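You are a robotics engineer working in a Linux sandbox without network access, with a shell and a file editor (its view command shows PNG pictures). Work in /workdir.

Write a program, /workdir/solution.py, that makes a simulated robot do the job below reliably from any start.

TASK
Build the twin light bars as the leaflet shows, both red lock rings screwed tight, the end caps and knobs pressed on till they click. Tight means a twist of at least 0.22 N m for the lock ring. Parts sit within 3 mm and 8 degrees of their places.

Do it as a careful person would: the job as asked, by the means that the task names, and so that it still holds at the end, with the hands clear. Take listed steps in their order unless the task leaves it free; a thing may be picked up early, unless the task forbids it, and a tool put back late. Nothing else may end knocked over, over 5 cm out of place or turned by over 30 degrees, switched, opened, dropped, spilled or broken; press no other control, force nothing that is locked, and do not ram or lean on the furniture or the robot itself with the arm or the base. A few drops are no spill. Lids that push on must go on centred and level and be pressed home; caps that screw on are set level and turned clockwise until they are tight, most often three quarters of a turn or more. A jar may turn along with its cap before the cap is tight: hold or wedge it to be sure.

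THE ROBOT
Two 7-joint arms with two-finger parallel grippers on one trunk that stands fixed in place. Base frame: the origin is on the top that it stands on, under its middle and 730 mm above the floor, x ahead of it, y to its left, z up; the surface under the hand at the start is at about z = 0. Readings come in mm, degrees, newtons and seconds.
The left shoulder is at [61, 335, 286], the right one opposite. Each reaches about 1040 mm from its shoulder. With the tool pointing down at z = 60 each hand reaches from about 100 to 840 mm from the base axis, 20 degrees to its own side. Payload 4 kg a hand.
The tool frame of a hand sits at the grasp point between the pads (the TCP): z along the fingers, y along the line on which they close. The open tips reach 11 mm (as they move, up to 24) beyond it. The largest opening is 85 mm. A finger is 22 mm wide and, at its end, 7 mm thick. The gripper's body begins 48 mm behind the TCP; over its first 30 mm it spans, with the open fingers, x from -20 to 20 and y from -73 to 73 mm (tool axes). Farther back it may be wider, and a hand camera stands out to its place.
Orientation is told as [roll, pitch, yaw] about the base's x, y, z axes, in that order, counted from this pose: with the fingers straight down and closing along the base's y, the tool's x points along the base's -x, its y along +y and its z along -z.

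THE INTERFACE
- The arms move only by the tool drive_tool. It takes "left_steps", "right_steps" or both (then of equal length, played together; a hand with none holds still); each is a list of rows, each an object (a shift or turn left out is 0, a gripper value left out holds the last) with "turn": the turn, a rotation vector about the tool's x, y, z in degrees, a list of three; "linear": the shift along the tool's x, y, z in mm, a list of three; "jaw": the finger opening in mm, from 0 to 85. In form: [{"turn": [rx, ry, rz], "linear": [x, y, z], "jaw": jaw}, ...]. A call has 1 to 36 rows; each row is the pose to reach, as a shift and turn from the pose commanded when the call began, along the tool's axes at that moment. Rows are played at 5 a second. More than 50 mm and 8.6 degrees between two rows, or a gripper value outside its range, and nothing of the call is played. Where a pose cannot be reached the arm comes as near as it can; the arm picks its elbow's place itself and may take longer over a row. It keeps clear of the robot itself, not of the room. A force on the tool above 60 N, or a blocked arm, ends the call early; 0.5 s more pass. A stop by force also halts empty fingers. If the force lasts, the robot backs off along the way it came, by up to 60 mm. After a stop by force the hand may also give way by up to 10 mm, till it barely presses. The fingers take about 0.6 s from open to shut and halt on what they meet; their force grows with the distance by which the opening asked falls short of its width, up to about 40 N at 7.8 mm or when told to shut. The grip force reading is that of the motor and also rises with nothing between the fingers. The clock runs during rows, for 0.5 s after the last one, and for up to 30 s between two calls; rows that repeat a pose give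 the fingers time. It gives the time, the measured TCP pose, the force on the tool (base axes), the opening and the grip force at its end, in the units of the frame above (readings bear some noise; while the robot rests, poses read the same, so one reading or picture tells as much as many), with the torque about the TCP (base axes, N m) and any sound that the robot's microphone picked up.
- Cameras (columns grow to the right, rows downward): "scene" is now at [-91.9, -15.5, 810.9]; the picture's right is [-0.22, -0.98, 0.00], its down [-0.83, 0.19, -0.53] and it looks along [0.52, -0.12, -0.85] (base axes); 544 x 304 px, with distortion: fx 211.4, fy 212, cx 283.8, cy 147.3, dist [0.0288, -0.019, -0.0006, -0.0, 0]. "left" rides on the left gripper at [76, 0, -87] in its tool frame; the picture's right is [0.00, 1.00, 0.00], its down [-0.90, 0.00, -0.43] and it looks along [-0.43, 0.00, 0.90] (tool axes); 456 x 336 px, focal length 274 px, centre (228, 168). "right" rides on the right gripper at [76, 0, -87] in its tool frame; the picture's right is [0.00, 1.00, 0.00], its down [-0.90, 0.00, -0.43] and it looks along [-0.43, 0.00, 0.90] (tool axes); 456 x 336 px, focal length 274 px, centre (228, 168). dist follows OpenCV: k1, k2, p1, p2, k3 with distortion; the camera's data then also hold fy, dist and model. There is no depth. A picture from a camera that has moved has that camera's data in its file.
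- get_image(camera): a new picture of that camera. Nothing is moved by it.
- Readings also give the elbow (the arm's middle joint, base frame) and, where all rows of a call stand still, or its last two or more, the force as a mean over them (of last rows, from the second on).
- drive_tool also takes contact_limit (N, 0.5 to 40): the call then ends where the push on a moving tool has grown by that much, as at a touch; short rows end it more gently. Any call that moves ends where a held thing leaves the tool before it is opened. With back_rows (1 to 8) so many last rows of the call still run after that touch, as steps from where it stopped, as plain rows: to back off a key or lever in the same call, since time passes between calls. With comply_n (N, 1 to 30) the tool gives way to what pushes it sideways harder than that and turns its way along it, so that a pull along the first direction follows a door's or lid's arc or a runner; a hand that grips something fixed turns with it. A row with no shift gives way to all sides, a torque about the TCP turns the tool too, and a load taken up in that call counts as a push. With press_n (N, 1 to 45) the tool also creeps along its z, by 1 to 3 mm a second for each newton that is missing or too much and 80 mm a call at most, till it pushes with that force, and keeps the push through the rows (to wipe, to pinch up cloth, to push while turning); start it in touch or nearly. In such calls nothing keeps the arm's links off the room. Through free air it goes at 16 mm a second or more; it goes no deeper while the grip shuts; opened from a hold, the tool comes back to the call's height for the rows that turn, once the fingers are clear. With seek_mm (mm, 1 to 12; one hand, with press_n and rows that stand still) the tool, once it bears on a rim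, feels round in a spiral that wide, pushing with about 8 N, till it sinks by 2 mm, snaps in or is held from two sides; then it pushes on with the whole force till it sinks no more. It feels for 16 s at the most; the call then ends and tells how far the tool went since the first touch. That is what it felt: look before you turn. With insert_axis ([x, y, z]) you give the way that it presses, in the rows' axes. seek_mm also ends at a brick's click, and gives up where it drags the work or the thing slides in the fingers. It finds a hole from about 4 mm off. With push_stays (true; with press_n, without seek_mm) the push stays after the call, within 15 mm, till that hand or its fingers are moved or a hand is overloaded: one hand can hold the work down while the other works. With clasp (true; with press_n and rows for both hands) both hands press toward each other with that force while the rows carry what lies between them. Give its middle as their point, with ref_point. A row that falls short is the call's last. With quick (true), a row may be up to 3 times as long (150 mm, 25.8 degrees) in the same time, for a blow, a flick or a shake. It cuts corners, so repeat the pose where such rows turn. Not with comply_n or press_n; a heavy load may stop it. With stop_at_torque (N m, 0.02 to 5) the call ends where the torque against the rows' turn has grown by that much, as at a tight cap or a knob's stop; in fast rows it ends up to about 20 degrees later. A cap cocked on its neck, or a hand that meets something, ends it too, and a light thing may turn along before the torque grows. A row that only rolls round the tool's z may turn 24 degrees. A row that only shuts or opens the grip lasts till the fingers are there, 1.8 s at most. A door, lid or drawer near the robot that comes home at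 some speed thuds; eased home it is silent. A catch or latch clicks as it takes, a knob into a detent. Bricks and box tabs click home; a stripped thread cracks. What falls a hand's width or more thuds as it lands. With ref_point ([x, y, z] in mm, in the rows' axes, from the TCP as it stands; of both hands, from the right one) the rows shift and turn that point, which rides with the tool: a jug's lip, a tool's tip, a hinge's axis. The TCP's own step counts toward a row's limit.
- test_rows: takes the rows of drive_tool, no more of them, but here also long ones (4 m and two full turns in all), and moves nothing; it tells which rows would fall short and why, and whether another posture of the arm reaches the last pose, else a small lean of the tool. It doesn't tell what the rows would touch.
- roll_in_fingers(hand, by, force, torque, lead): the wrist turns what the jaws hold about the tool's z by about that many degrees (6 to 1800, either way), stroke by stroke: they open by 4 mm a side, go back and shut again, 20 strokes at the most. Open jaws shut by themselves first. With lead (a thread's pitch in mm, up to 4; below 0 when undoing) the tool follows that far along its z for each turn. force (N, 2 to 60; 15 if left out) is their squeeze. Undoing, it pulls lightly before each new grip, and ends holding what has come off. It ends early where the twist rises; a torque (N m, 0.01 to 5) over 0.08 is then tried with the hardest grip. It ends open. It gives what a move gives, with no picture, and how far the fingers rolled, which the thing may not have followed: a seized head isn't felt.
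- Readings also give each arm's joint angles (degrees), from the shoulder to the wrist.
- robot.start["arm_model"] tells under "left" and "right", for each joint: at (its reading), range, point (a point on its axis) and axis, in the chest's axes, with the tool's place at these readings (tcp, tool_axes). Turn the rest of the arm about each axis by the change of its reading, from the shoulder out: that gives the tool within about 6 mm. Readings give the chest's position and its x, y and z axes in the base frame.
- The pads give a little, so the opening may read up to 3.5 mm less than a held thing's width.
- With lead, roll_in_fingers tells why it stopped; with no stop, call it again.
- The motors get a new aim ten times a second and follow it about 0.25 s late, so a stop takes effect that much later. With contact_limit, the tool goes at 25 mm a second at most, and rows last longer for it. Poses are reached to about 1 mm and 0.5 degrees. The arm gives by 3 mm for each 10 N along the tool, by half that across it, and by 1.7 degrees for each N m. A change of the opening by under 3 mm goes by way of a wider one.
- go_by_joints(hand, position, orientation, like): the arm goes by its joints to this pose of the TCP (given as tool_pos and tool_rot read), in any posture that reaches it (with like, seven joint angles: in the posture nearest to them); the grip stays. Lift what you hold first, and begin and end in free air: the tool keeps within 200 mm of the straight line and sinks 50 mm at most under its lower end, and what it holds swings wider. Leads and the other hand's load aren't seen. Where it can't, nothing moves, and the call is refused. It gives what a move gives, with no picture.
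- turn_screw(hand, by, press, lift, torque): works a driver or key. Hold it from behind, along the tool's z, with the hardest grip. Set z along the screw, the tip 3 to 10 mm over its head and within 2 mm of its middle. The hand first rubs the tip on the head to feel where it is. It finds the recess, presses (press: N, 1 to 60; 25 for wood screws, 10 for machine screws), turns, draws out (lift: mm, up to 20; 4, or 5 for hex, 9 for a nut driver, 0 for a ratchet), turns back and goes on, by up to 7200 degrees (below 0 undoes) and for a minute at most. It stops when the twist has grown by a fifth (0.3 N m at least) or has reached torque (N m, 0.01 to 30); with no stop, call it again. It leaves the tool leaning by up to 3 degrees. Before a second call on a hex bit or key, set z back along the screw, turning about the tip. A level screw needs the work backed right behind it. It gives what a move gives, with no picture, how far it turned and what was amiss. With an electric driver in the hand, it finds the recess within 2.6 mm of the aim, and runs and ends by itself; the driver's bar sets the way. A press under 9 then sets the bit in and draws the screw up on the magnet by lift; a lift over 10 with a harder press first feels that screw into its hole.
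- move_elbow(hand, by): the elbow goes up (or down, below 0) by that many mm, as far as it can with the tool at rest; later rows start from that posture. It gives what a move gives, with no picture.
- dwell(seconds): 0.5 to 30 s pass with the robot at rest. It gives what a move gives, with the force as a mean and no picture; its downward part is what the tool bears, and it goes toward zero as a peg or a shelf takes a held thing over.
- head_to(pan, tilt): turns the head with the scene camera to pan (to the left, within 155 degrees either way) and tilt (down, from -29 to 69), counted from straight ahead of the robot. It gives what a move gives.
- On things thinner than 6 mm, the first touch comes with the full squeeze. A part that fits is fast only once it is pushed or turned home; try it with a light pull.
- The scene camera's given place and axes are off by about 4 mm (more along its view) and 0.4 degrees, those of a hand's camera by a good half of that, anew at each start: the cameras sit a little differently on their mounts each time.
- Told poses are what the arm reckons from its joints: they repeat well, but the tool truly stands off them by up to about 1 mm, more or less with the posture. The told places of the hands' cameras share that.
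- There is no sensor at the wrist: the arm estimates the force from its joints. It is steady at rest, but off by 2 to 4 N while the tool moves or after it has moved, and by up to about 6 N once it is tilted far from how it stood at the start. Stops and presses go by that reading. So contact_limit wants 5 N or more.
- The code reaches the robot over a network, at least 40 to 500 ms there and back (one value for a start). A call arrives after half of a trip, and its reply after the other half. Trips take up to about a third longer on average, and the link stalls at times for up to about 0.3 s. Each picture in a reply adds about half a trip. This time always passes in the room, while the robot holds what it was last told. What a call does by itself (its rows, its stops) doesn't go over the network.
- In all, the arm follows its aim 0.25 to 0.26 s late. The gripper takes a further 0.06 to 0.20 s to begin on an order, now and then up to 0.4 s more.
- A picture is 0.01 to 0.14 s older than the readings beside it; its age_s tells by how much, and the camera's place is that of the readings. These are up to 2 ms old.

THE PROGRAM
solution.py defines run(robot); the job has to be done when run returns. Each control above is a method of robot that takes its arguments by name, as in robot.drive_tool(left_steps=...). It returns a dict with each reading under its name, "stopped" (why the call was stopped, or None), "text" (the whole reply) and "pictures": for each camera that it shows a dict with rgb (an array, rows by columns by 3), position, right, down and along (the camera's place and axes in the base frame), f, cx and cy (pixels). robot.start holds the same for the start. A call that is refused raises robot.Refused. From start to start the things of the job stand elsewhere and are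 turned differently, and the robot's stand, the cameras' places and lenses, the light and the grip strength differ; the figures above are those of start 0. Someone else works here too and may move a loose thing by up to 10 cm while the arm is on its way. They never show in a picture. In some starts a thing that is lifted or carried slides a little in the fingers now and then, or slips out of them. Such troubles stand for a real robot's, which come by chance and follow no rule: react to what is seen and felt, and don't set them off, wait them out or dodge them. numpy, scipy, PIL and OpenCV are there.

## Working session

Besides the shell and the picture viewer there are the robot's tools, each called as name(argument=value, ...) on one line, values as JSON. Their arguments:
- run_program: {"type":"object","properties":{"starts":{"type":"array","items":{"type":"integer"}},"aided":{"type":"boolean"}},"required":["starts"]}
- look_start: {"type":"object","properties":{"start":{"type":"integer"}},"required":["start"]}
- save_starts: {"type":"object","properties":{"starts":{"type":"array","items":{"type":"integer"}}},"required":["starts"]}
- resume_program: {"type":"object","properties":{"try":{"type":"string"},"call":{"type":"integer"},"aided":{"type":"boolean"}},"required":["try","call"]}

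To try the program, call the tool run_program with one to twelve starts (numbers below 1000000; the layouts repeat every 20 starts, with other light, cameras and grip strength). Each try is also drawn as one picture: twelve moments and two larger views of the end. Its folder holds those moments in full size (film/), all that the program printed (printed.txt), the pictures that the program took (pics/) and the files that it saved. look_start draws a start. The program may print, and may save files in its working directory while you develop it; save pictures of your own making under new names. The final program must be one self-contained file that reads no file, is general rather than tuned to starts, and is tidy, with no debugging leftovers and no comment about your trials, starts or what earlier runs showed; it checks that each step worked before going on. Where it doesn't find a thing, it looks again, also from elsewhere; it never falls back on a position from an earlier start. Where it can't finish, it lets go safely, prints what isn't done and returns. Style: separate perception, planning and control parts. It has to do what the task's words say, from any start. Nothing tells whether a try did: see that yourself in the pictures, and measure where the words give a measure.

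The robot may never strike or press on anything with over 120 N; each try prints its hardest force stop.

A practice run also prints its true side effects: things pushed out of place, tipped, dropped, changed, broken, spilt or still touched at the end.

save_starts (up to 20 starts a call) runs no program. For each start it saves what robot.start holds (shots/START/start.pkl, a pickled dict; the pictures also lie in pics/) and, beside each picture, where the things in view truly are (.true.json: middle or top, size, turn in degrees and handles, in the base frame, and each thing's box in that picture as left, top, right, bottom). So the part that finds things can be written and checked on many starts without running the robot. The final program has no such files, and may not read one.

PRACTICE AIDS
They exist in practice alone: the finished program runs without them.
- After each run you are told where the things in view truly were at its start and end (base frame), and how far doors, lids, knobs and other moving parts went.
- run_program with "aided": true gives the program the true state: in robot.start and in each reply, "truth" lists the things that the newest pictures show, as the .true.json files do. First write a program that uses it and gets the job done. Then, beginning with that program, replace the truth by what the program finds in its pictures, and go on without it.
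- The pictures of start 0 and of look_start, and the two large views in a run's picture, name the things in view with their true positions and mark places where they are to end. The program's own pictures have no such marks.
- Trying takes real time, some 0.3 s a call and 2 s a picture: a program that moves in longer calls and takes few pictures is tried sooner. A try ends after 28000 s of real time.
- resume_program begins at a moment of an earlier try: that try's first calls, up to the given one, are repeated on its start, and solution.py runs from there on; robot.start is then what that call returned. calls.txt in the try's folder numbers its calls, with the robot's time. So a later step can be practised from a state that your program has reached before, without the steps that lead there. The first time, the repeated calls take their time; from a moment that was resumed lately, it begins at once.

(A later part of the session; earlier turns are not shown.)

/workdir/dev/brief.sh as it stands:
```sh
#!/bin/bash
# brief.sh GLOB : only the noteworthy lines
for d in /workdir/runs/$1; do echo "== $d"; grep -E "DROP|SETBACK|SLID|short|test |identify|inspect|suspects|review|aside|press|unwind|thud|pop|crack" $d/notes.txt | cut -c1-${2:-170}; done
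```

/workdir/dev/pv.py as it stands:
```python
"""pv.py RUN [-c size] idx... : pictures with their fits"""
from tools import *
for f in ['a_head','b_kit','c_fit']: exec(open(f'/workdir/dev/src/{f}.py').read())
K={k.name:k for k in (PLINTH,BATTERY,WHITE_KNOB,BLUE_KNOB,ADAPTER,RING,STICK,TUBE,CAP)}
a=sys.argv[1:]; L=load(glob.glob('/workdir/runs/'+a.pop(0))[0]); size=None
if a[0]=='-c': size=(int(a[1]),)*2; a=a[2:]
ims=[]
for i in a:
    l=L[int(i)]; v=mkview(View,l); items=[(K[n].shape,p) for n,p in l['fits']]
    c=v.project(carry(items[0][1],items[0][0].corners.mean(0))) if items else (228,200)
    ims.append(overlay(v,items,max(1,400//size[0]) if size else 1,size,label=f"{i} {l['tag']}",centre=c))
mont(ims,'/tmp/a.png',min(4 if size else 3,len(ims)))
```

run_program(starts=[0,2,4,5,6,7,17], aided=true)

```text
start 0: the program ran to its end; ended at 2214 s after 1035 calls; force stops 0; side effects: bars tube b0 is still touched; picture: runs/021_start0/film.png
truly, at the start (base frame, mm): light bar plinth middle [318.0, -47.0, 24.0], turned -90.0 degrees; foot adapter middle [468.0, 33.0, 13.0], turned 54.0 degrees; light stick middle [309.0, 267.0, 54.0], turned 96.0 degrees; diffuser tube middle [380.0, 193.0, 39.0], turned -135.0 degrees; light stick middle [445.0, 261.0, 54.0], turned -17.0 degrees; diffuser tube middle [143.0, 41.0, 39.0], turned -55.0 degrees; foot adapter middle [419.0, -411.0, 13.0], turned 10.0 degrees; light stick middle [318.0, -237.0, 54.0], turned -17.0 degrees; diffuser tube middle [132.0, -229.0, 39.0], turned 47.0 degrees; light stick middle [416.0, -77.0, 54.0], turned -79.0 degrees; diffuser tube middle [469.0, -63.0, 39.0], turned 138.0 degrees; battery pack middle [151.0, -155.0, 15.0], turned 136.0 degrees;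 lock ring middle [75.0, 103.0, 8.0], turned 114.0 degrees; end cap middle [278.0, 169.0, 10.0], turned 156.0 degrees; blue knob middle [194.0, 0.0, 8.0], turned 28.0 degrees; lock ring middle [396.0, -222.0, 8.0], turned -102.0 degrees
truly, at the end (base frame, mm): light bar plinth middle [318.0, -47.0, 24.0], turned -89.0 degrees; light stick middle [319.0, -141.0, 204.0], turned 0.0 degrees; diffuser tube middle [317.0, 48.0, 109.0], turned -165.0 degrees; light stick middle [316.0, 48.0, 204.0], turned -90.0 degrees; diffuser tube middle [316.0, 48.0, 205.0], turned -75.0 degrees; diffuser tube middle [290.0, -226.0, 259.0], turned -21.0 degrees; diffuser tube middle [319.0, -141.0, 109.0], turned 118.0 degrees; battery pack middle [334.0, -46.0, 27.0], turned -89.0 degrees; lock ring middle [317.0, 48.0, 39.0], turned 96.0 degrees; end cap middle [278.0, 169.0, 10.0], turned 156.0 degrees; blue knob middle [292.0, -19.0, 37.0], turned 79.0 degrees; lock ring middle [319.0, -142.0, 39.0], turned -128.0 degrees; end cap middle [306.0, -299.0, 10.0], turned -157.0 degrees; white knob middle [293.0, -75.0, 37.0], turned -119.0 degrees; large sail middle [382.0, -615.0, 45.0], turned -90.0 degrees; large sail middle [260.0, -615.0, 45.0], turned -90.0 degrees
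Setback: the battery pack slipped out of the fingers.
Setback: the white knob slipped out of the fingers.
Setback: the white knob is not where it was.
Setback: the white knob is not where it was.
Setback: the white knob is not where it was.
Setback: the white knob has not stayed where it was put.
Setback: no way is found to take the white knob.
Setback: the white knob is not where it was.
Setback: the white knob has not stayed where it was put.
Setback: the lock ring slipped out of the fingers.
Setback: the lock ring slipped out of the fingers.
Setback: the diffuser tube slipped out of the fingers.
Setback: the left arm fell short.
Setback: the left arm fell short.
Setback: the left arm fell short.
Setback: the left arm fell short.
Setback: the left arm fell short.
Setback: the left arm fell short.
Setback: the left arm fell short.
Setback: the left arm fell short.
Setback: the left arm fell short.
Setback: the left arm fell short.
Setback: the left arm fell short.
Not done: diffuser tube, end cap, end cap.

start 2: the program ran to its end; ended at 1372 s after 670 calls; force stops 0; side effects: none; picture: runs/021_start2/film.png
truly, at the start (base frame, mm): light bar plinth middle [327.0, -28.0, 24.0], turned -74.0 degrees; foot adapter middle [186.0, -55.0, 13.0], turned -143.0 degrees; light stick middle [361.0, 243.0, 54.0], turned 73.0 degrees; diffuser tube middle [477.0, 218.0, 39.0], turned -17.0 degrees; light stick middle [353.0, 291.0, 54.0], turned 5.0 degrees; diffuser tube middle [470.0, 69.0, 39.0], turned 149.0 degrees; foot adapter middle [473.0, -133.0, 13.0], turned 159.0 degrees; light stick middle [380.0, -347.0, 54.0], turned -17.0 degrees; diffuser tube middle [173.0, 35.0, 39.0], turned 4.0 degrees; light stick middle [432.0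, -218.0, 54.0], turned 92.0 degrees; diffuser tube middle [133.0, -47.0, 39.0], turned 171.0 degrees; battery pack middle [232.0, 154.0, 15.0], turned 171.0 degrees; lock ring middle [396.0, 160.0, 8.0], turned 158.0 degrees; end cap middle [228.0, 291.0, 10.0], turned -87.0 degrees; blue knob middle [229.0, -215.0, 8.0], turned -167.0 degrees; lock ring middle [220.0, -285.0, 8.0], turned 53.0 degrees
truly, at the end (base frame, mm): light bar plinth middle [327.0, -28.0, 24.0], turned -74.0 degrees; foot adapter middle [300.0, 63.0, 53.0], turned -73.0 degrees; diffuser tube middle [354.0, -118.0, 205.0], turned -51.0 degrees; diffuser tube middle [354.0, -118.0, 109.0], turned 146.0 degrees; diffuser tube middle [300.0, 63.0, 109.0], turned -9.0 degrees; light stick middle [300.0, 63.0, 108.0], turned 107.0 degrees; diffuser tube middle [301.0, 64.0, 205.0], turned -152.0 degrees; battery pack middle [343.0, -23.0, 27.0], turned 106.0 degrees; lock ring middle [301.0, 63.0, 39.0], turned 129.0 degrees; end cap middle [354.0, -118.0, 256.0], turned -109.0 degrees; blue knob middle [295.0, -8.0, 37.0], turned -111.0 degrees; lock ring middle [354.0, -119.0, 39.0], turned 66.0 degrees; end cap middle [301.0, 63.0, 256.0], turned 29.0 degrees; white knob middle [311.0, -62.0, 37.0], turned 143.0 degrees; side grip middle [490.0, 500.0, 45.0], turned -90.0 degrees; side grip middle [490.0, 438.0, 45.0], turned -90.0 degrees
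Setback: the white knob slipped out of the fingers.
Setback: the foot adapter slipped out of the fingers.
Setback: the foot adapter is not where it was.
Setback: the end cap slipped out of the fingers.
The twin light bars are built.

start 4: the program ran to its end; ended at 3083 s after 1177 calls; force stops 0; side effects: rig leaflet was pushed out of place; picture: runs/021_start4/film.png
truly, at the start (base frame, mm): light bar plinth middle [414.0, -41.0, 24.0], turned -91.0 degrees; foot adapter middle [162.0, 65.0, 13.0], turned -178.0 degrees; light stick middle [120.0, 243.0, 54.0], turned 3.0 degrees; diffuser tube middle [248.0, 232.0, 39.0], turned 28.0 degrees; light stick middle [558.0, 256.0, 54.0], turned 115.0 degrees; diffuser tube middle [273.0, 126.0, 39.0], turned -86.0 degrees; foot adapter middle [457.0, -273.0, 13.0], turned 106.0 degrees; light stick middle [163.0, -147.0, 54.0], turned -177.0 degrees; diffuser tube middle [139.0, -219.0, 39.0], turned -139.0 degrees; light stick middle [363.0, -266.0, 54.0], turned 161.0 degrees; diffuser tube middle [262.0, -94.0, 39.0], turned 156.0 degrees; battery pack middle [287.0, 27.0, 15.0], turned 0.0 degrees; lock ring middle [345.0, 155.0, 8.0], turned 102.0 degrees; end cap middle [438.0, 146.0, 10.0], turned 102.0 degrees; blue knob middle [408.0, 246.0, 8.0], turned -30.0 degrees; lock ring middle [269.0, -355.0, 8.0], turned 115.0 degrees
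truly, at the end (base frame, mm): light bar plinth middle [414.0, -41.0, 24.0], turned -91.0 degrees; light stick middle [413.0, -137.0, 204.0], turned -1.0 degrees; diffuser tube middle [414.0, -137.0, 205.0], turned -15.0 degrees; diffuser tube middle [415.0, 53.0, 109.0], turned -96.0 degrees; diffuser tube middle [416.0, 55.0, 205.0], turned -33.0 degrees; diffuser tube middle [413.0, -137.0, 109.0], turned 166.0 degrees; battery pack middle [431.0, -41.0, 27.0], turned -91.0 degrees; lock ring middle [416.0, 54.0, 39.0], turned 103.0 degrees; end cap middle [416.0, 54.0, 256.0], turned 101.0 degrees; blue knob middle [390.0, -12.0, 37.0], turned -99.0 degrees; lock ring middle [413.0, -136.0, 39.0], turned 119.0 degrees; end cap middle [413.0, -137.0, 256.0], turned 119.0 degrees; white knob middle [389.0, -68.0, 37.0], turned -108.0 degrees; side grip middle [479.0, 492.0, 45.0], turned -97.0 degrees; side grip middle [490.0, 438.0, 45.0], turned -90.0 degrees; video lamp middle [412.0, 490.0, 26.0], turned -90.0 degrees
Setback: the white knob slipped out of the fingers.
Setback: the white knob has not stayed where it was put.
Setback: the white knob is not where it was.
Setback: no white knob is found within reach.
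Setback: no white knob is found within reach.
Setback: the left arm fell short.
Setback: the white knob is not where it was.
Setback: the white knob is not where it was.
Setback: no white knob is found within reach.
Setback: the white knob is not where it was.
Setback: the blue knob is not where it was.
Setback: the lock ring slipped out of the fingers.
Setback: the plinth is not where it was.
Setback: the diffuser tube slipped out of the fingers.
The twin light bars are built.

start 5: the program ran to its end; ended at 373 s after 197 calls; force stops 0; side effects: none; picture: runs/021_start5/film.png
truly, at the start (base frame, mm): light bar plinth middle [338.0, -11.0, 24.0], turned -90.0 degrees; foot adapter middle [470.0, 50.0, 13.0], turned 55.0 degrees; light stick middle [232.0, 87.0, 54.0], turned 71.0 degrees; diffuser tube middle [312.0, 235.0, 39.0], turned -166.0 degrees; light stick middle [439.0, 113.0, 54.0], turned -87.0 degrees; diffuser tube middle [476.0, 243.0, 39.0], turned -53.0 degrees; foot adapter middle [310.0, -211.0, 13.0], turned -18.0 degrees; light stick middle [435.0, -365.0, 54.0], turned -31.0 degrees; diffuser tube middle [378.0, -195.0, 39.0], turned -179.0 degrees; light stick middle [481.0, -85.0, 54.0], turned 4.0 degrees; diffuser tube middle [250.0, -252.0, 39.0], turned 177.0 degrees; battery pack middle [128.0, 205.0, 15.0], turned 91.0 degrees; lock ring middle [437.0, 174.0, 8.0], turned 99.0 degrees; end cap middle [434.0, -1.0, 10.0], turned -94.0 degrees; blue knob middle [222.0, -150.0, 8.0], turned -168.0 degrees; lock ring middle [378.0, -260.0, 8.0], turned -52.0 degrees
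truly, at the end (base frame, mm): light bar plinth middle [338.0, -11.0, 24.0], turned -90.0 degrees; foot adapter middle [470.0, 50.0, 13.0], turned 55.0 degrees; light stick middle [232.0, 87.0, 54.0], turned 71.0 degrees; diffuser tube middle [312.0, 235.0, 39.0], turned -166.0 degrees; light stick middle [439.0, 113.0, 54.0], turned -87.0 degrees; diffuser tube middle [476.0, 243.0, 39.0], turned -53.0 degrees; foot adapter middle [310.0, -211.0, 13.0], turned -18.0 degrees; light stick middle [435.0, -365.0, 54.0], turned -31.0 degrees; diffuser tube middle [378.0, -195.0, 39.0], turned -179.0 degrees; light stick middle [481.0, -85.0, 54.0], turned 4.0 degrees; diffuser tube middle [250.0, -252.0, 39.0], turned 177.0 degrees; battery pack middle [355.0, -10.0, 27.0], turned -90.0 degrees; lock ring middle [437.0, 174.0, 8.0], turned 99.0 degrees; end cap middle [434.0, -1.0, 10.0], turned -94.0 degrees; blue knob middle [222.0, -150.0, 8.0], turned -168.0 degrees; lock ring middle [378.0, -260.0, 8.0], turned -52.0 degrees
Setback: the white knob is not where it was.
Setback: the right arm fell short.
Setback: the right arm fell short.
Setback: the right arm fell short.
Setback: the right arm fell short.
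Setback: the right arm fell short.
Setback: the right arm fell short.
Setback: the right arm fell short.
Setback: the right arm fell short.
Setback: the right arm fell short.
Setback: the right arm fell short.
Setback: the right arm fell short.
Not done: white knob, blue knob, foot adapter, foot adapter, lock ring, lock ring, light stick, light stick, diffuser tube, diffuser tube, light stick, light stick, diffuser tube, diffuser tube, end cap, end cap.

start 6: the program ran to its end; ended at 1305 s after 633 calls; force stops 0; side effects: none; picture: runs/021_start6/film.png
truly, at the start (base frame, mm): light bar plinth middle [263.0, -36.0, 24.0], turned -79.0 degrees; foot adapter middle [369.0, -72.0, 13.0], turned 27.0 degrees; light stick middle [243.0, 177.0, 54.0], turned -65.0 degrees; diffuser tube middle [435.0, 264.0, 39.0], turned 75.0 degrees; light stick middle [215.0, 278.0, 54.0], turned -143.0 degrees; diffuser tube middle [148.0, 46.0, 39.0], turned 81.0 degrees; foot adapter middle [442.0, -250.0, 13.0], turned 76.0 degrees; light stick middle [391.0, 37.0, 54.0], turned 69.0 degrees; diffuser tube middle [385.0, -166.0, 39.0], turned -25.0 degrees; light stick middle [135.0, -113.0, 54.0], turned 89.0 degrees; diffuser tube middle [252.0, -362.0, 39.0], turned 120.0 degrees; battery pack middle [43.0, -213.0, 15.0], turned 96.0 degrees; lock ring middle [112.0, 192.0, 8.0], turned 161.0 degrees; end cap middle [418.0, 129.0, 10.0], turned 160.0 degrees; blue knob middle [448.0, 24.0, 8.0], turned 89.0 degrees; lock ring middle [154.0, -175.0, 8.0], turned 86.0 degrees
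truly, at the end (base frame, mm): light bar plinth middle [263.0, -36.0, 24.0], turned -79.0 degrees; light stick middle [244.0, 58.0, 204.0], turned -79.0 degrees; diffuser tube middle [245.0, 58.0, 205.0], turned 26.0 degrees; light stick middle [281.0, -129.0, 204.0], turned -169.0 degrees; diffuser tube middle [244.0, 58.0, 109.0], turned 62.0 degrees; light stick middle [244.0, 58.0, 108.0], turned 12.0 degrees; diffuser tube middle [281.0, -128.0, 109.0], turned -33.0 degrees; light stick middle [281.0, -129.0, 108.0], turned 103.0 degrees; diffuser tube middle [282.0, -129.0, 205.0], turned -69.0 degrees; battery pack middle [279.0, -33.0, 27.0], turned -79.0 degrees; lock ring middle [244.0, 58.0, 39.0], turned 21.0 degrees; end cap middle [244.0, 58.0, 256.0], turned 171.0 degrees; blue knob middle [233.0, -13.0, 37.0], turned -120.0 degrees; lock ring middle [281.0, -129.0, 39.0], turned -148.0 degrees; end cap middle [281.0, -129.0, 256.0], turned -156.0 degrees; white knob middle [243.0, -68.0, 37.0], turned -154.0 degrees
Setback: the battery pack slipped out of the fingers.
Setback: the lock ring slipped out of the fingers.
Setback: the diffuser tube slipped out of the fingers.
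The twin light bars are built.

start 7: the program ran to its end; ended at 1384 s after 654 calls; force stops 0; side effects: none; picture: runs/021_start7/film.png
truly, at the start (base frame, mm): light bar plinth middle [345.0, -35.0, 24.0], turned -94.0 degrees; foot adapter middle [232.0, 260.0, 13.0], turned -82.0 degrees; light stick middle [446.0, -45.0, 54.0], turned 147.0 degrees; diffuser tube middle [487.0, 128.0, 39.0], turned 129.0 degrees; light stick middle [486.0, 215.0, 54.0], turned -164.0 degrees; diffuser tube middle [488.0, 26.0, 39.0], turned -126.0 degrees; foot adapter middle [249.0, -346.0, 13.0], turned 138.0 degrees; light stick middle [450.0, -186.0, 54.0], turned 53.0 degrees; diffuser tube middle [481.0, -111.0, 39.0], turned 94.0 degrees; light stick middle [446.0, -251.0, 54.0], turned 153.0 degrees; diffuser tube middle [213.0, -143.0, 39.0], turned -41.0 degrees; battery pack middle [190.0, -66.0, 15.0], turned 53.0 degrees; lock ring middle [157.0, 233.0, 8.0], turned 1.0 degrees; end cap middle [309.0, 232.0, 10.0], turned -142.0 degrees; blue knob middle [395.0, 229.0, 8.0], turned 130.0 degrees; lock ring middle [171.0, -221.0, 8.0], turned 123.0 degrees
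truly, at the end (base frame, mm): light bar plinth middle [345.0, -35.0, 24.0], turned -94.0 degrees; light stick middle [352.0, 60.0, 108.0], turned 176.0 degrees; diffuser tube middle [351.0, 60.0, 205.0], turned 114.0 degrees; light stick middle [352.0, 60.0, 204.0], turned 176.0 degrees; diffuser tube middle [352.0, 60.0, 109.0], turned -130.0 degrees; light stick middle [339.0, -129.0, 108.0], turned -4.0 degrees; diffuser tube middle [339.0, -129.0, 205.0], turned 101.0 degrees; light stick middle [339.0, -129.0, 204.0], turned 176.0 degrees; diffuser tube middle [339.0, -129.0, 109.0], turned -26.0 degrees; battery pack middle [362.0, -36.0, 27.0], turned 86.0 degrees; lock ring middle [351.0, 60.0, 39.0], turned 30.0 degrees; end cap middle [339.0, -129.0, 256.0], turned -179.0 degrees; blue knob middle [322.0, -5.0, 37.0], turned 146.0 degrees; lock ring middle [339.0, -129.0, 39.0], turned -151.0 degrees; end cap middle [352.0, 60.0, 256.0], turned -54.0 degrees; white knob middle [318.0, -61.0, 37.0], turned 108.0 degrees
Setback: the white knob slipped out of the fingers.
Setback: the lock ring is not where it was.
Setback: the lock ring slipped out of the fingers.
Setback: the end cap slipped out of the fingers.
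The twin light bars are built.

start 17: the program ran to its end; ended at 2962 s after 1174 calls; force stops 0; side effects: none; picture: runs/021_start17/film.png
truly, at the start (base frame, mm): light bar plinth middle [333.0, 58.0, 24.0], turned 89.0 degrees; foot adapter middle [336.0, 362.0, 13.0], turned 167.0 degrees; light stick middle [475.0, 53.0, 54.0], turned -38.0 degrees; diffuser tube middle [161.0, 342.0, 39.0], turned 56.0 degrees; light stick middle [420.0, 73.0, 54.0], turned 149.0 degrees; diffuser tube middle [470.0, 197.0, 39.0], turned -21.0 degrees; foot adapter middle [224.0, -57.0, 13.0], turned 169.0 degrees; light stick middle [395.0, -123.0, 54.0], turned -177.0 degrees; diffuser tube middle [270.0, -142.0, 39.0], turned 85.0 degrees; light stick middle [219.0, -179.0, 54.0], turned 101.0 degrees; diffuser tube middle [301.0, -207.0, 39.0], turned -142.0 degrees; battery pack middle [217.0, 111.0, 15.0], turned -141.0 degrees; lock ring middle [261.0, 236.0, 8.0], turned 54.0 degrees; end cap middle [409.0, 256.0, 10.0], turned -177.0 degrees; blue knob middle [149.0, 76.0, 8.0], turned 5.0 degrees; lock ring middle [428.0, -11.0, 8.0], turned 76.0 degrees
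truly, at the end (base frame, mm): light bar plinth middle [333.0, 58.0, 24.0], turned 89.0 degrees; light stick middle [330.0, -36.0, 204.0], turned -91.0 degrees; diffuser tube middle [335.0, 153.0, 205.0], turned -9.0 degrees; light stick middle [335.0, 153.0, 108.0], turned 179.0 degrees; diffuser tube middle [336.0, 153.0, 109.0], turned -43.0 degrees; light stick middle [330.0, -37.0, 108.0], turned 179.0 degrees; diffuser tube middle [330.0, -37.0, 109.0], turned 134.0 degrees; light stick middle [335.0, 153.0, 204.0], turned 179.0 degrees; diffuser tube middle [330.0, -36.0, 205.0], turned -124.0 degrees; battery pack middle [316.0, 58.0, 27.0], turned -91.0 degrees; lock ring middle [335.0, 153.0, 39.0], turned 28.0 degrees; end cap middle [335.0, 153.0, 256.0], turned 161.0 degrees; blue knob middle [357.0, 30.0, 37.0], turned -104.0 degrees; lock ring middle [331.0, -37.0, 39.0], turned 79.0 degrees; end cap middle [330.0, -36.0, 256.0], turned 10.0 degrees; white knob middle [359.0, 86.0, 37.0], turned 124.0 degrees
Setback: the white knob is not where it was.
Setback: the white knob slipped out of the fingers.
Setback: the right arm fell short.
Setback: the blue knob does not go onto its seat.
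Setback: the foot adapter slipped out of the fingers.
Setback: no foot adapter is found within reach.
Setback: no foot adapter is found within reach.
Setback: no foot adapter is found within reach.
Setback: no foot adapter is found within reach.
Setback: no foot adapter is found within reach.
Setback: the diffuser tube slipped out of the fingers.
The twin light bars are built.
```

```bash
cd /workdir/dev; ./brief.sh '021_start5' 420 | head -8; grep -B3 -m1 SETBACK ../runs/021_start5/notes.txt | cut -c1-150; ./brief.sh '021_start0' 200 | head -70
```

```text
== /workdir/runs/021_start5
    -1 DROPS [('lock ring', 1), ('diffuser tube', 1), ('light stick', 1)]
    51 SETBACK the white knob is not where it was
    63 review plinth [-0.4 -0.2] 0.72
    63 suspects white knob [ -42 -425   80] [  -8 -390  103] [  38 -348  132] [168  82   8] [309 -44   8] [168  81  20] [337 -11  48]
    63 inspect white knob [ -42.5 -425.    80. ] right 4
    64 short [ -45.  -425.   171.9] [  0. -20.   0.] 0.0 [ -47.4 -427.7  160.6] [-175.2   84.6 -133.8  137.    37.8  108.2  159.3] ["right hand out of reach, approached as far as the arm can: row 10 (row 10: the arm would meet the robot's body; short by 2.0 mm and 8.0 degrees)", "right joints allow a turn about the tool's z of: [0.0, 0.0]"]
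    65 short [ -42.5 -427.5  171.9] [20. -0.  0.] 90.0 [ -47.5 -427.8  160.6] [-175.2   84.5 -133.7  137.    37.8  108.2  159.2] ["right hand out of reach, approached as far as the arm can: row 2 (row 2: the arm would meet the robot's body; short by 1.0 mm and 7.0 degrees)", "right joints allow a turn about the tool's z of: [0.0, 0.0]"]
    50 STEP white knob 235.4
    50 plan white knob to seat right 1.9 19.6 [168.4  81.4  27. ] [ 0. -0.  0.] -130 [312.5 -38.5  56. ] [ 0. -0.  0.] -170 ends at lean 0
    51 locate white knob [168.1  81.4   0. ] [-0.2  0. ] 0 0.31
    51 SETBACK the white knob is not where it was
== /workdir/runs/021_start0
    -1 DROPS [('white knob', 1), ('lock ring', 2), ('battery pack', 1)]
    47 DROP battery pack [ 188.2 -127.5   17.6]
    47 SETBACK the battery pack slipped out of the fingers
    59 review plinth [-0.6 -0.2] 0.58
    59 suspects battery pack [ 192 -122   16] [778 118  62] [750 110  80] [ 194 -121   15] [228 -99  20] [317 -47  48]
    59 inspect battery pack [ 192.5 -122.5   16. ] left 4
    63 identify battery pack [ 195.3 -121.7   15.3] lean 0 0.85 0.98 overlap 0.0 0.84
    72 DROP white knob [268.1 -79.2  59. ]
    72 SETBACK the white knob slipped out of the fingers
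    84 review plinth [-0.1 -0.8] 0.71
    84 suspects white knob [235 -78  16] [   0 -348  132] [ -35 -425  132] [236 -78   8] [268 -79  20] [317 -47  48]
    84 inspect white knob [235.  -77.5  16. ] left 4
    88 identify white knob [236.6 -77.4   8.2] lean 179 0.67 0.58 overlap 0.0 0.52
    88 plan white knob aside left 49.3 19.6 [219.8 -84.4  24.9] [ 23.4 -55.9   0. ] -157 [ 403.5 -307.9   27.9] [-26.  15.   0.] -120 ends at lean 90
    88 test left hand would fall short: row 15, 16, 17, 18, 19, 20, 21, 22, 23, 24, 25, 26, 27, 28, 29 (row 15: the arm would meet the other arm; short by 0.0 mm and 65.0 degrees; another posture of t
    88 plan white knob aside left 49.9 19.6 [223.6 -82.8  30.5] [ 11.8 -28.2   0. ] 23 [ 406.3 -303.    23.8] [-52.  30.   0.] 60 ends at lean 90
    90 SETBACK the white knob is not where it was
    102 review plinth [-0.1 -0. ] 0.7
    102 suspects white knob [235 -78  16] [625 595  36] [618 578  48] [236 -78   8] [237 -77  20] [317 -47  48]
    102 inspect white knob [235.  -77.5  16. ] left 4
    106 identify white knob [236.9 -77.4   7.9] lean 180 0.68 0.56 overlap 0.0 0.51
    106 plan white knob aside left 50.4 19.6 [232.9 -90.7  30.5] [28.7 -8.6  0. ] 74 [ 406.3 -303.    23.8] [-52.  30.   0.] 60 ends at lean 90
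    107 SETBACK the white knob is not where it was
    119 review plinth [-0.   0.2] 0.58
    119 suspects white knob [235 -78  16] [708 618  16] [695 590  36] [236 -78   8] [237 -77  20] [317 -47  48]
    119 inspect white knob [235.  -77.5  16. ] left 4
    123 identify white knob [236.7 -77.4   8.1] lean 180 0.69 0.56 overlap 0.0 0.52
    123 plan white knob aside left 52.7 19.6 [236.7 -63.7  30.7] [-29.7  -0.    0. ] -89 [ 406.3 -303.    23.8] [-52.  30.   0.] 60 ends at lean 90
    125 SETBACK the white knob is not where it was
    137 review plinth [ 0.  -0.1] 0.71
    137 suspects white knob [235 -78  16] [ -22 -422  132] [ -60 -445  132] [236 -78   8] [237 -77  20] [317 -47  48]
    137 inspect white knob [235.  -77.5  16. ] left 4
    141 identify white knob [236.7 -77.4   8.1] lean 180 0.68 0.57 overlap 0.0 0.51
    141 plan white knob aside right 53.4 19.6 [229.9 -61.1  26.4] [-41.7 -17.5   0. ] 113 [ 404.2 -306.6   27.5] [-39.   22.5   0. ] -120 ends at lean 90
    144 inspect white knob [ 395.  -322.5    9.9] right 4
    148 identify white knob [ 396.8 -324.1   10.1] lean 87 0.52 0.76 overlap 0.0 0.46
    148 plan white knob aside right 19.7 19.6 [ 387.7 -337.    29.1] [ 21.3 -16.    0. ] 58 [432.5 105.6  32.3] [42. -0.  0.] -90 ends at lean 18
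    148 test right hand would fall short: row 9 (row 9: joint 4 at its end (1 is at the shoulder); short by 3.0 mm and 143.0 degrees; another posture of the arm reaches the last pose)
    148 plan white knob aside right 21.2 19.6 [ 386.9 -338.3   28.8] [ 34.1 -23.8   0. ] -121 [202.  -95.5  33.6] [13.5 23.4 -0. ] 150 ends at lean 18
    151 held [-0.3 -0. ] 0.0 0.27 [ 2.1 -6.7] 5.5 0.86 SLID
    151 short [ 380. -470.  370.] [ 0. -0.  0.] -119.99999999999997 [ 293.6 -245.1  253.3] [-35.   11.5 -47.5 112.  175.1 -74.4 175.7] ['right hand out of reach, approached as far as the arm can: row 
    151 inspect white knob [192.5 -90.   10.7] left 4
    155 identify white knob [190.4 -87.5   7. ] lean 180 0.54 0.52 overlap 0.0 0.39
    155 identify white knob [ 248.8 -103.6  135.7] lean 21 0.27 0.0 overlap 0.0 0.01
    155 identify white knob [ 148.3 -114.2  134.7] lean 116 0.47 0.93 overlap 0.0 0.46
    155 identify white knob [236.9 -62.6 112.5] lean 96 0.21 0.66 overlap 0.0 0.17
    155 identify white knob [146.  -92.6  79.7] lean 23 0.14 0.89 overlap 0.0 0.13
    155 identify white knob [215.4 -42.5 139.3] lean 180 0.0 0.89 overlap 0.0 0.0
    155 SETBACK the white knob has not stayed where it was put
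    167 review plinth [ 0.  -0.1] 0.68
    167 suspects white knob [190 -88  16] [435 580 132] [  8 400 103] [190 -87   8] [192 -90  20] [317 -47  48]
    167 inspect white knob [190.  -87.5  16. ] left 4
    171 identify white knob [148.3 -39.3 135.4] lean 89 0.0 0.76 overlap 0.0 0.0
    171 identify white knob [ 133.8 -101.5   77.3] lean 155 0.24 0.65 overlap 0.0 0.19
    171 identify white knob [133.6 -79.1   8.5] lean 4 0.32 0.58 overlap 0.0 0.25
    171 identify white knob [190.8 -90.2   9.5] lean 65 0.17 0.54 overlap 0.0 0.12
    171 identify white knob [ 159.7 -149.9  103. ] lean 93 0.14 0.14 overlap 0.0 0.05
    171 identify white knob [172.2 -78.1 138.4] lean 91 0.25 0.0 overlap 0.0 0.01
    171 inspect white knob [435. 580. 132.] left 4
    175 identify white knob [479.9 623.2   9.1] lean 63 0.32 0.81 overlap 0.0 0.29
    175 identify white knob [479.9 579.    8.9] lean 63 0.31 0.86 overlap 0.0 0.29
    175 identify white knob [397.3 539.3   9.4] lean 63 0.38 0.97 overlap 0.0 0.37
    175 identify white knob [438.5 536.3  23.4] lean 76 0.19 0.55 overlap 0.0 0.14
    175 identify white knob [475.2 527.6  15.9] lean 93 0.18 0.48 overlap 0.0 0.13
    175 identify white knob [451.1 530.5  39.7] lean 59 0.19 0.51 overlap 0.0 0.14
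    175 inspect white knob [  7.5 400.  103. ] left 2
    177 identify white knob [ 27.7 361.1 130.2] lean 134 0.51 0.8 overlap 0.0 0.45
    177 plan white knob aside left 325.1 19.6 [ 15.9 375.1 133.8] [-46.4 -36.8   0. ] -46 [ 400.6 -312.8   25.5] [-49.4  28.5   0. ] 60 ends at lean 18
    177 test left hand would fall short: row 9, 11, 12, 13 (row 9: the arm would meet the robot's body; short by 38.0 mm and 298.0 degrees; another posture of the arm reaches the last pose)
```

```bash
cd /workdir/dev; grep -h "locate white" ../runs/02[01]*/notes.txt | awk '{print $1,$NF}' | tr '\n' ';'; python3 pv.py '021_start5' -c 100 51; cp /tmp/a.png /tmp/b1.png; python3 pv.py '021_start0' -c 100 89 90 107 125 168 169 170 171; python3 - <<'E'
import cv2,numpy as np
a=cv2.imread('/tmp/a.png'); b=cv2.imread('/tmp/b1.png'); print(a.shape,b.shape)
b=np.pad(b,((0,a.shape[0]-b.shape[0]),(0,0),(0,0))); cv2.imwrite('/tmp/a.png',cv2.resize(np.hstack([b,a]),None,fx=.75,fy=.75,interpolation=cv2.INTER_AREA))
E
```

```text
51 0.56;52 0.27;71 0.52;72 0.39;89 0.31;90 0.0;107 0.29;124 0.29;125 0.05;142 0.72;143 0.51;149 0.39;150 0.34;194 0.52;195 0.43;201 0.12;218 0.32;219 0.13;241 0.47;242 0.26;51 0.17;78 0.55;79 0.51;96 0.55;113 0.59;114 0.3;51 0.57;52 0.37;69 0.76;70 0.8;76 0.47;77 0.32;51 0.67;52 0.43;69 0.71;70 0.56;92 0.11;183 0.15;208 0.16;265 0.18;282 0.46;283 0.39;289 0.58;290 0.4;51 0.31;71 0.64;72 0.45;51 0.52;52 0.48;69 0.47;70 0.36;(800, 1600, 3) (400, 400, 3)
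```

View /tmp/a.png

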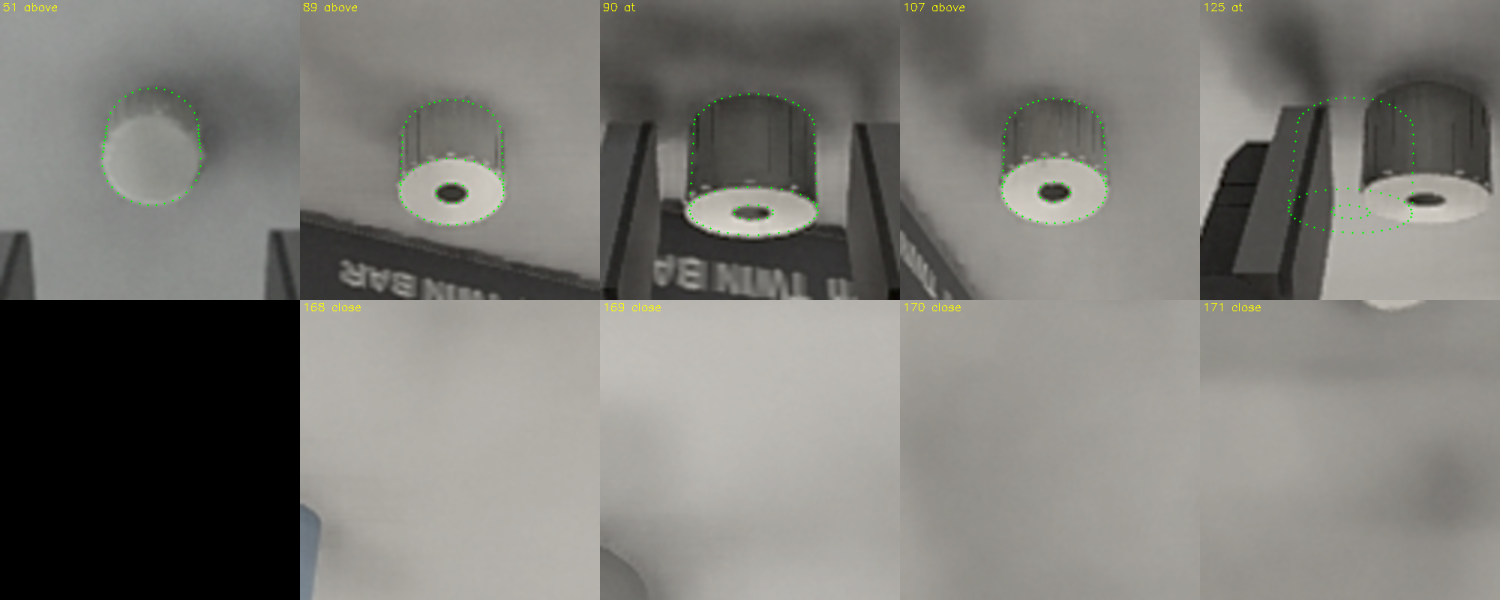

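```bash
cd /workdir/dev; sed -i 's/identify|/identify.* 0\\.[3-9][0-9]?$|/; s/review|/review gone|/' brief.sh; ./brief.sh '021_start0' 330 | tail -n +62 | awk '$1>255' | head -36; echo; ./brief.sh '021_start17' 260 | awk '$1>60' | head -60
```

```text
    262 SETBACK the lock ring slipped out of the fingers
    274 suspects lock ring [ 72 112   8] [ -60 -178  103] [138  90  80] [ 74 112   8] [104  93  20] [317 -47  48]
    274 inspect lock ring [ 72.5 112.5   8. ] right 4
    278 identify lock ring [ 73.8 111.    6.8] lean 1 0.66 0.96 overlap 0.0 0.65
    280 DROP lock ring [151.1  82.5  93.5]
    280 reply None ['thud'] [ 1.6 -0.1  0.1]
    280 SETBACK the lock ring slipped out of the fingers
    292 suspects lock ring [158  88   8] [ -30 -142  132] [ -60 -188  132] [158  88   8] [254  45  20] [317 -47  48]
    292 inspect lock ring [157.5  87.5   8. ] right 4
    296 identify lock ring [157.5  86.3   6.9] lean 2 0.67 0.97 overlap 0.0 0.66
    308 test right hand would fall short: row 16, 17, 18 (row 16: joint 6, 7 at its end (1 is at the shoulder); short by 11.0 mm and 94.0 degrees; another posture of the arm reaches the last pose)
    315 held [-0.9 -0.1] 0.0 0.3 [-8.7  6.6] -6.8 0.62 SLID
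    349 SETBACK the diffuser tube slipped out of the fingers
    361 suspects diffuser tube [ 242 -238   16] [ 215 -218    8] [ 275 -152  132] [ 233 -165   20] [317 -47  48]
    361 inspect diffuser tube [ 242.5 -237.5   16. ] right 4
    365 identify diffuser tube [ 229.3 -225.8   13.9] lean 90 0.66 0.99 overlap 0.0 0.66
    365 plan diffuser tube aside left 16.6 27.6 [ 226.4 -223.3   29.1] [-19.8 -22.4   0. ] -43 [ 395.1 -239.4   43.1] [-52.  30.   0.] 60 ends at lean 0
    367 short [ 360.9 -236.   237.6] [-45.4  19.3   0. ] 112.6700017200885 [ 278.1 -228.3  235. ] [  25.2   69.8 -103.7   95.2   90.7   80.4  175.2] ['left hand out of reach, approached as far as the arm can: row 18 (row 18: joint 7 at its end (1 is at the shoulder); short by 6.0 mm and 8.0 degrees)', "left joints allow a turn a
    367 SETBACK the left arm fell short
    367 short [379.8 175.2  62.3] [-52.  30.   0.] 59.99999999999999 [ 279.5 -227.5  240.3] [  25.    69.3 -104.    94.7   90.1   80.6  175.7] ['left hand out of reach, approached as far as the arm can: row 1 (row 1: joint 7 at its end (1 is at the shoulder); short by 11.0 mm and 0.0 degrees)', "left joints allow a turn about th
    367 SETBACK the left arm fell short
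    367 short [369.2 109.6  90.1] [-29.9  43.1   0. ] 61.83449591323466 [ 279.  -227.6  240.7] [  25.6   70.8 -105.9   94.7   91.5   82.8  175.7] ['left hand out of reach, approached as far as the arm can: row 2 (row 2: joint 7 at its end (1 is at the shoulder); short by 26.0 mm and 3.0 degrees)', "left joints allow a turn about
    367 SETBACK the left arm fell short
    367 short [379.8 149.8  62.3] [52. 30. -0.] -59.999999999999986 [ 281.  -226.4  244.7] [  25.3   69.8 -105.3   94.4   90.5   82.1  175.5] ['left hand out of reach, approached as far as the arm can: row 1 (row 1: joint 7 at its end (1 is at the shoulder); short by 14.0 mm and 0.0 degrees)', "left joints allow a turn about the
    367 SETBACK the left arm fell short
    367 short [ 387.5 -237.8   62.3] [-60.   0.   0.] 90.00000000000001 [ 279.6 -226.1  244.9] [  25.3   69.7 -105.3   94.5   90.5   82.2  175.3] ['left hand out of reach, approached as far as the arm can: row 2 (row 2: joint 7 at its end (1 is at the shoulder); short by 10.0 mm and 7.0 degrees)', "left joints allow a turn about
    367 SETBACK the left arm fell short
    367 short [372.5 165.6  48.7] [-30.   0.   0.] -90.0 [ 281.1 -225.4  248.3] [  25.4   70.1 -106.3   94.1   90.7   83.3  175.7] ['left hand out of reach, approached as far as the arm can: row 1 (row 1: joint 7 at its end (1 is at the shoulder); short by 14.0 mm and 0.0 degrees)', "left joints allow a turn about the tool's z o
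    367 SETBACK the left arm fell short
    367 short [374.  159.8  55.3] [26. 15. -0.] 119.99999999999999 [ 281.5 -225.5  253.3] [  25.5   69.5 -106.4   93.6   90.3   83.6  175.5] ['left hand out of reach, approached as far as the arm can: row 1 (row 1: joint 7 at its end (1 is at the shoulder); short by 11.0 mm and 0.0 degrees)', "left joints allow a turn about the 
    367 SETBACK the left arm fell short
    367 short [440.  -24.4  48.7] [-30.   0.   0.] -90.0 [ 282.1 -224.9  257.5] [  25.7   69.7 -107.3   93.5   90.7   84.6  175.2] ['left hand out of reach, approached as far as the arm can: row 1 (row 1: joint 7 at its end (1 is at the shoulder); short by 11.0 mm and 0.0 degrees)', "left joints allow a turn about the tool's z o
    367 SETBACK the left arm fell short
    367 short [440.  -30.6  48.7] [30. -0.  0.] 90.00000000000001 [ 282.4 -224.7  257.3] [  25.6   69.7 -107.3   93.5   90.7   84.6  175.2] ['left hand out of reach, approached as far as the arm can: row 2 (row 2: joint 7 at its end (1 is at the shoulder); short by 17.0 mm and 6.0 degrees)', "left joints allow a turn about the t
    367 SETBACK the left arm fell short
    367 short [296.5 259.8  48.7] [26. 15. -0.] 119.99999999999997 [ 283.7 -224.   261.5] [  25.5   69.3 -107.5   93.1   90.2   84.7  175.6] ['left hand out of reach, approached as far as the arm can: row 1 (row 1: joint 7 at its end (1 is at the shoulder); short by 14.0 mm and 0.0 degrees)', "left joints allow a turn about the 

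== /workdir/runs/021_start17
    63 suspects white knob [-60 440  62] [-32 415  80] [  0 382 103] [378 343   8] [378 343  20] [333  58  48]
    63 inspect white knob [-60. 440.  62.] left 4
    67 inspect white knob [-32.5 415.   80. ] left 4
    71 inspect white knob [  0.  382.5 103. ] left 2
    73 identify white knob [-68.6 369.2  37.3] lean 71 0.44 0.47 overlap 0.0 0.3
    73 inspect white knob [377.9 343.2   8. ] left 4
    77 identify white knob [378.1 343.7   8.2] lean 4 0.6 0.99 overlap 0.0 0.6
    79 DROP white knob [348.7 171.8  62. ]
    79 SETBACK the white knob slipped out of the fingers
    91 suspects white knob [512 158  16] [-60 442 132] [ 18 340 132] [513 158   8] [334  87  20] [333  58  48]
    91 inspect white knob [512.5 157.5  16. ] left 4
    95 identify white knob [513.  158.5   7.1] lean 180 0.56 0.69 overlap 0.0 0.46
    95 plan white knob aside right 350.8 19.6 [495.9 163.8  24.1] [-17.6 -57.    0. ] 163 [210.  161.9  27.9] [-30.   0.   0.] -90 ends at lean 90
    96 short [495.7 163.5  69.1] [-17.1 -57.1   0. ] 163.3764126998878 [498.6 164.3  80.7] [  57.9   69.6  -30.3   70.6   91.5   86.3 -136.3] ["right joints allow a turn about the tool's z of: [40.0, -310.0]"]
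    96 SETBACK the right arm fell short
    96 short [498.6 164.3 180.7] [-16.9 -57.7   0. ] 162.64138292057402 [495.8 164.3 162.4] [  57.4   62.   -32.2   70.2   87.8   89.3 -127.3] ["right joints allow a turn about the tool's z of: [50.0, -300.0]"]
    108 review gone white knob [513.  158.4  15.1] 0.53
    108 suspects white knob [512 158  16] [ -20 -435   80] [748 338 132] [513 158   8] [513 158  20] [333  58  48]
    108 inspect white knob [512.5 157.5  16. ] left 4
    112 identify white knob [513.2 158.4   8. ] lean 1 0.63 0.99 overlap 0.0 0.63
    121 held [-0.1 -0.1] 0.0 0.72 [ 2.  -4.9] -11.0 0.87 SLID
    132 SETBACK the blue knob does not go onto its seat
    133 held [-0.   0.1] -0.0 0.72 [ 1.3 -3.4] -9.9 0.97 SLID
    133 inspect blue knob [ 395.  -217.5   11.7] right 4
    137 identify blue knob [ 388.9 -217.3    6.4] lean 179 0.66 0.99 overlap 0.0 0.66
    149 review gone blue knob [ 388.8 -217.2   14.4] 0.74
    149 suspects blue knob [ 388 -218    8] [ 372 -162   80] [ 360 -122  132] [ 389 -218    8] [ 389 -217   20] [333  58  48]
    149 inspect blue knob [ 387.5 -217.5    8. ] right 4
    153 identify blue knob [ 389.  -217.3    7.5] lean 1 0.91 0.99 overlap 0.0 0.9
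    157 held [-0.2 -0.1] 0.0 0.72 [ 1.1 -1.7] 0.7 0.89 SLID
    161 DROP foot adapter [225.2 -55.9  43. ]
    161 SETBACK the foot adapter slipped out of the fingers
    173 suspects foot adapter [ 505 -620   48] [ 595 -460  103] [ 612 -492   80] [319 -58  20] [333  58  48]
    173 inspect foot adapter [ 505. -620.   48.] right 4
    177 inspect foot adapter [ 595. -460.  103.] right 4
    181 inspect foot adapter [ 612.5 -492.5   80. ] right 4
    185 inspect foot adapter [319.  -58.5  20. ] right 4
    189 inspect foot adapter [333.3  58.2  48.5] left 4
    193 test left hand would fall short: row 14, 15, 16, 17, 18, 19, 20, 21 (row 14: joint 6, 7 at its end (1 is at the shoulder); short by 7.0 mm and 79.0 degrees; another posture of the arm reaches the last pose
    193 test left hand would fall short: row 14, 15, 16, 17, 18, 19, 20, 21, 22, 23, 24, 25, 26 (row 14: joint 6, 7 at its end (1 is at the shoulder); short by 5.0 mm and 72.0 degrees; another posture of the arm r
    193 test left hand would fall short: row 9, 10, 11, 12, 13, 14, 15, 16, 17, 18, 19 (row 9: joint 6, 7 at its end (1 is at the shoulder); short by 7.0 mm and 73.0 degrees; another posture of the arm reaches the
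    198 SETBACK no foot adapter is found within reach
    210 suspects foot adapter [ 472 -585  132] [ 305 -608  132] [ 542 -578   26] [258 588  13] [335 362  20] [333  58  48]
    210 inspect foot adapter [ 472.5 -585.   132. ] right 4
    214 inspect foot adapter [ 305.  -607.5  132. ] right 4
    218 inspect foot adapter [ 542.5 -577.5   26. ] right 4
    219 short [ 542.5 -605.    86.7] [ 0. -0.  0.] 90.0 [ 532.7 -622.1  101. ] [-50.7  47.5 -32.8  82.6  27.8  54.8 -80.7] ["right joints allow a turn about the tool's z of: [150.0, -280.0]"]
    220 short [ 570.  -577.5   86.7] [ 0. -0.  0.] 180.0 [ 576.7 -559.3   79.9] [-46.2  58.6 -49.7  74.9  46.5  69.   -6.7] ["right joints allow a turn about the tool's z of: [230.0, -190.0]"]
    221 short [ 542.5 -575.   117.9] [-20.   0.   0.] -90.0 [ 545.7 -577.4  109.4] [-49.   56.8 -61.3  88.4  69.5  75.8  63. ] ["right joints allow a turn about the tool's z of: [330.0, -110.0]"]
    222 inspect foot adapter [258.1 587.7  13. ] left 4
    226 identify foot adapter [219.4 562.4 142.5] lean 133 0.54 0.41 overlap 0.0 0.34
    226 inspect foot adapter [335.4 362.2  20. ] left 4
    230 inspect foot adapter [333.3  58.4  48.5] left 4
    234 SETBACK no foot adapter is found within reach
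    246 suspects foot adapter [195 -32   8] [205 -30  26] [ 368 -600   36] [335 362  20] [333  58  48]
    246 inspect foot adapter [195.  -32.5   8. ] left 4
    250 identify foot adapter [158.1 -69.2 145.1] lean 147 0.46 0.44 overlap 0.0 0.3
    250 inspect foot adapter [ 367.5 -600.    36. ] right 4
    254 inspect foot adapter [335.4 362.2  20. ] left 4
```

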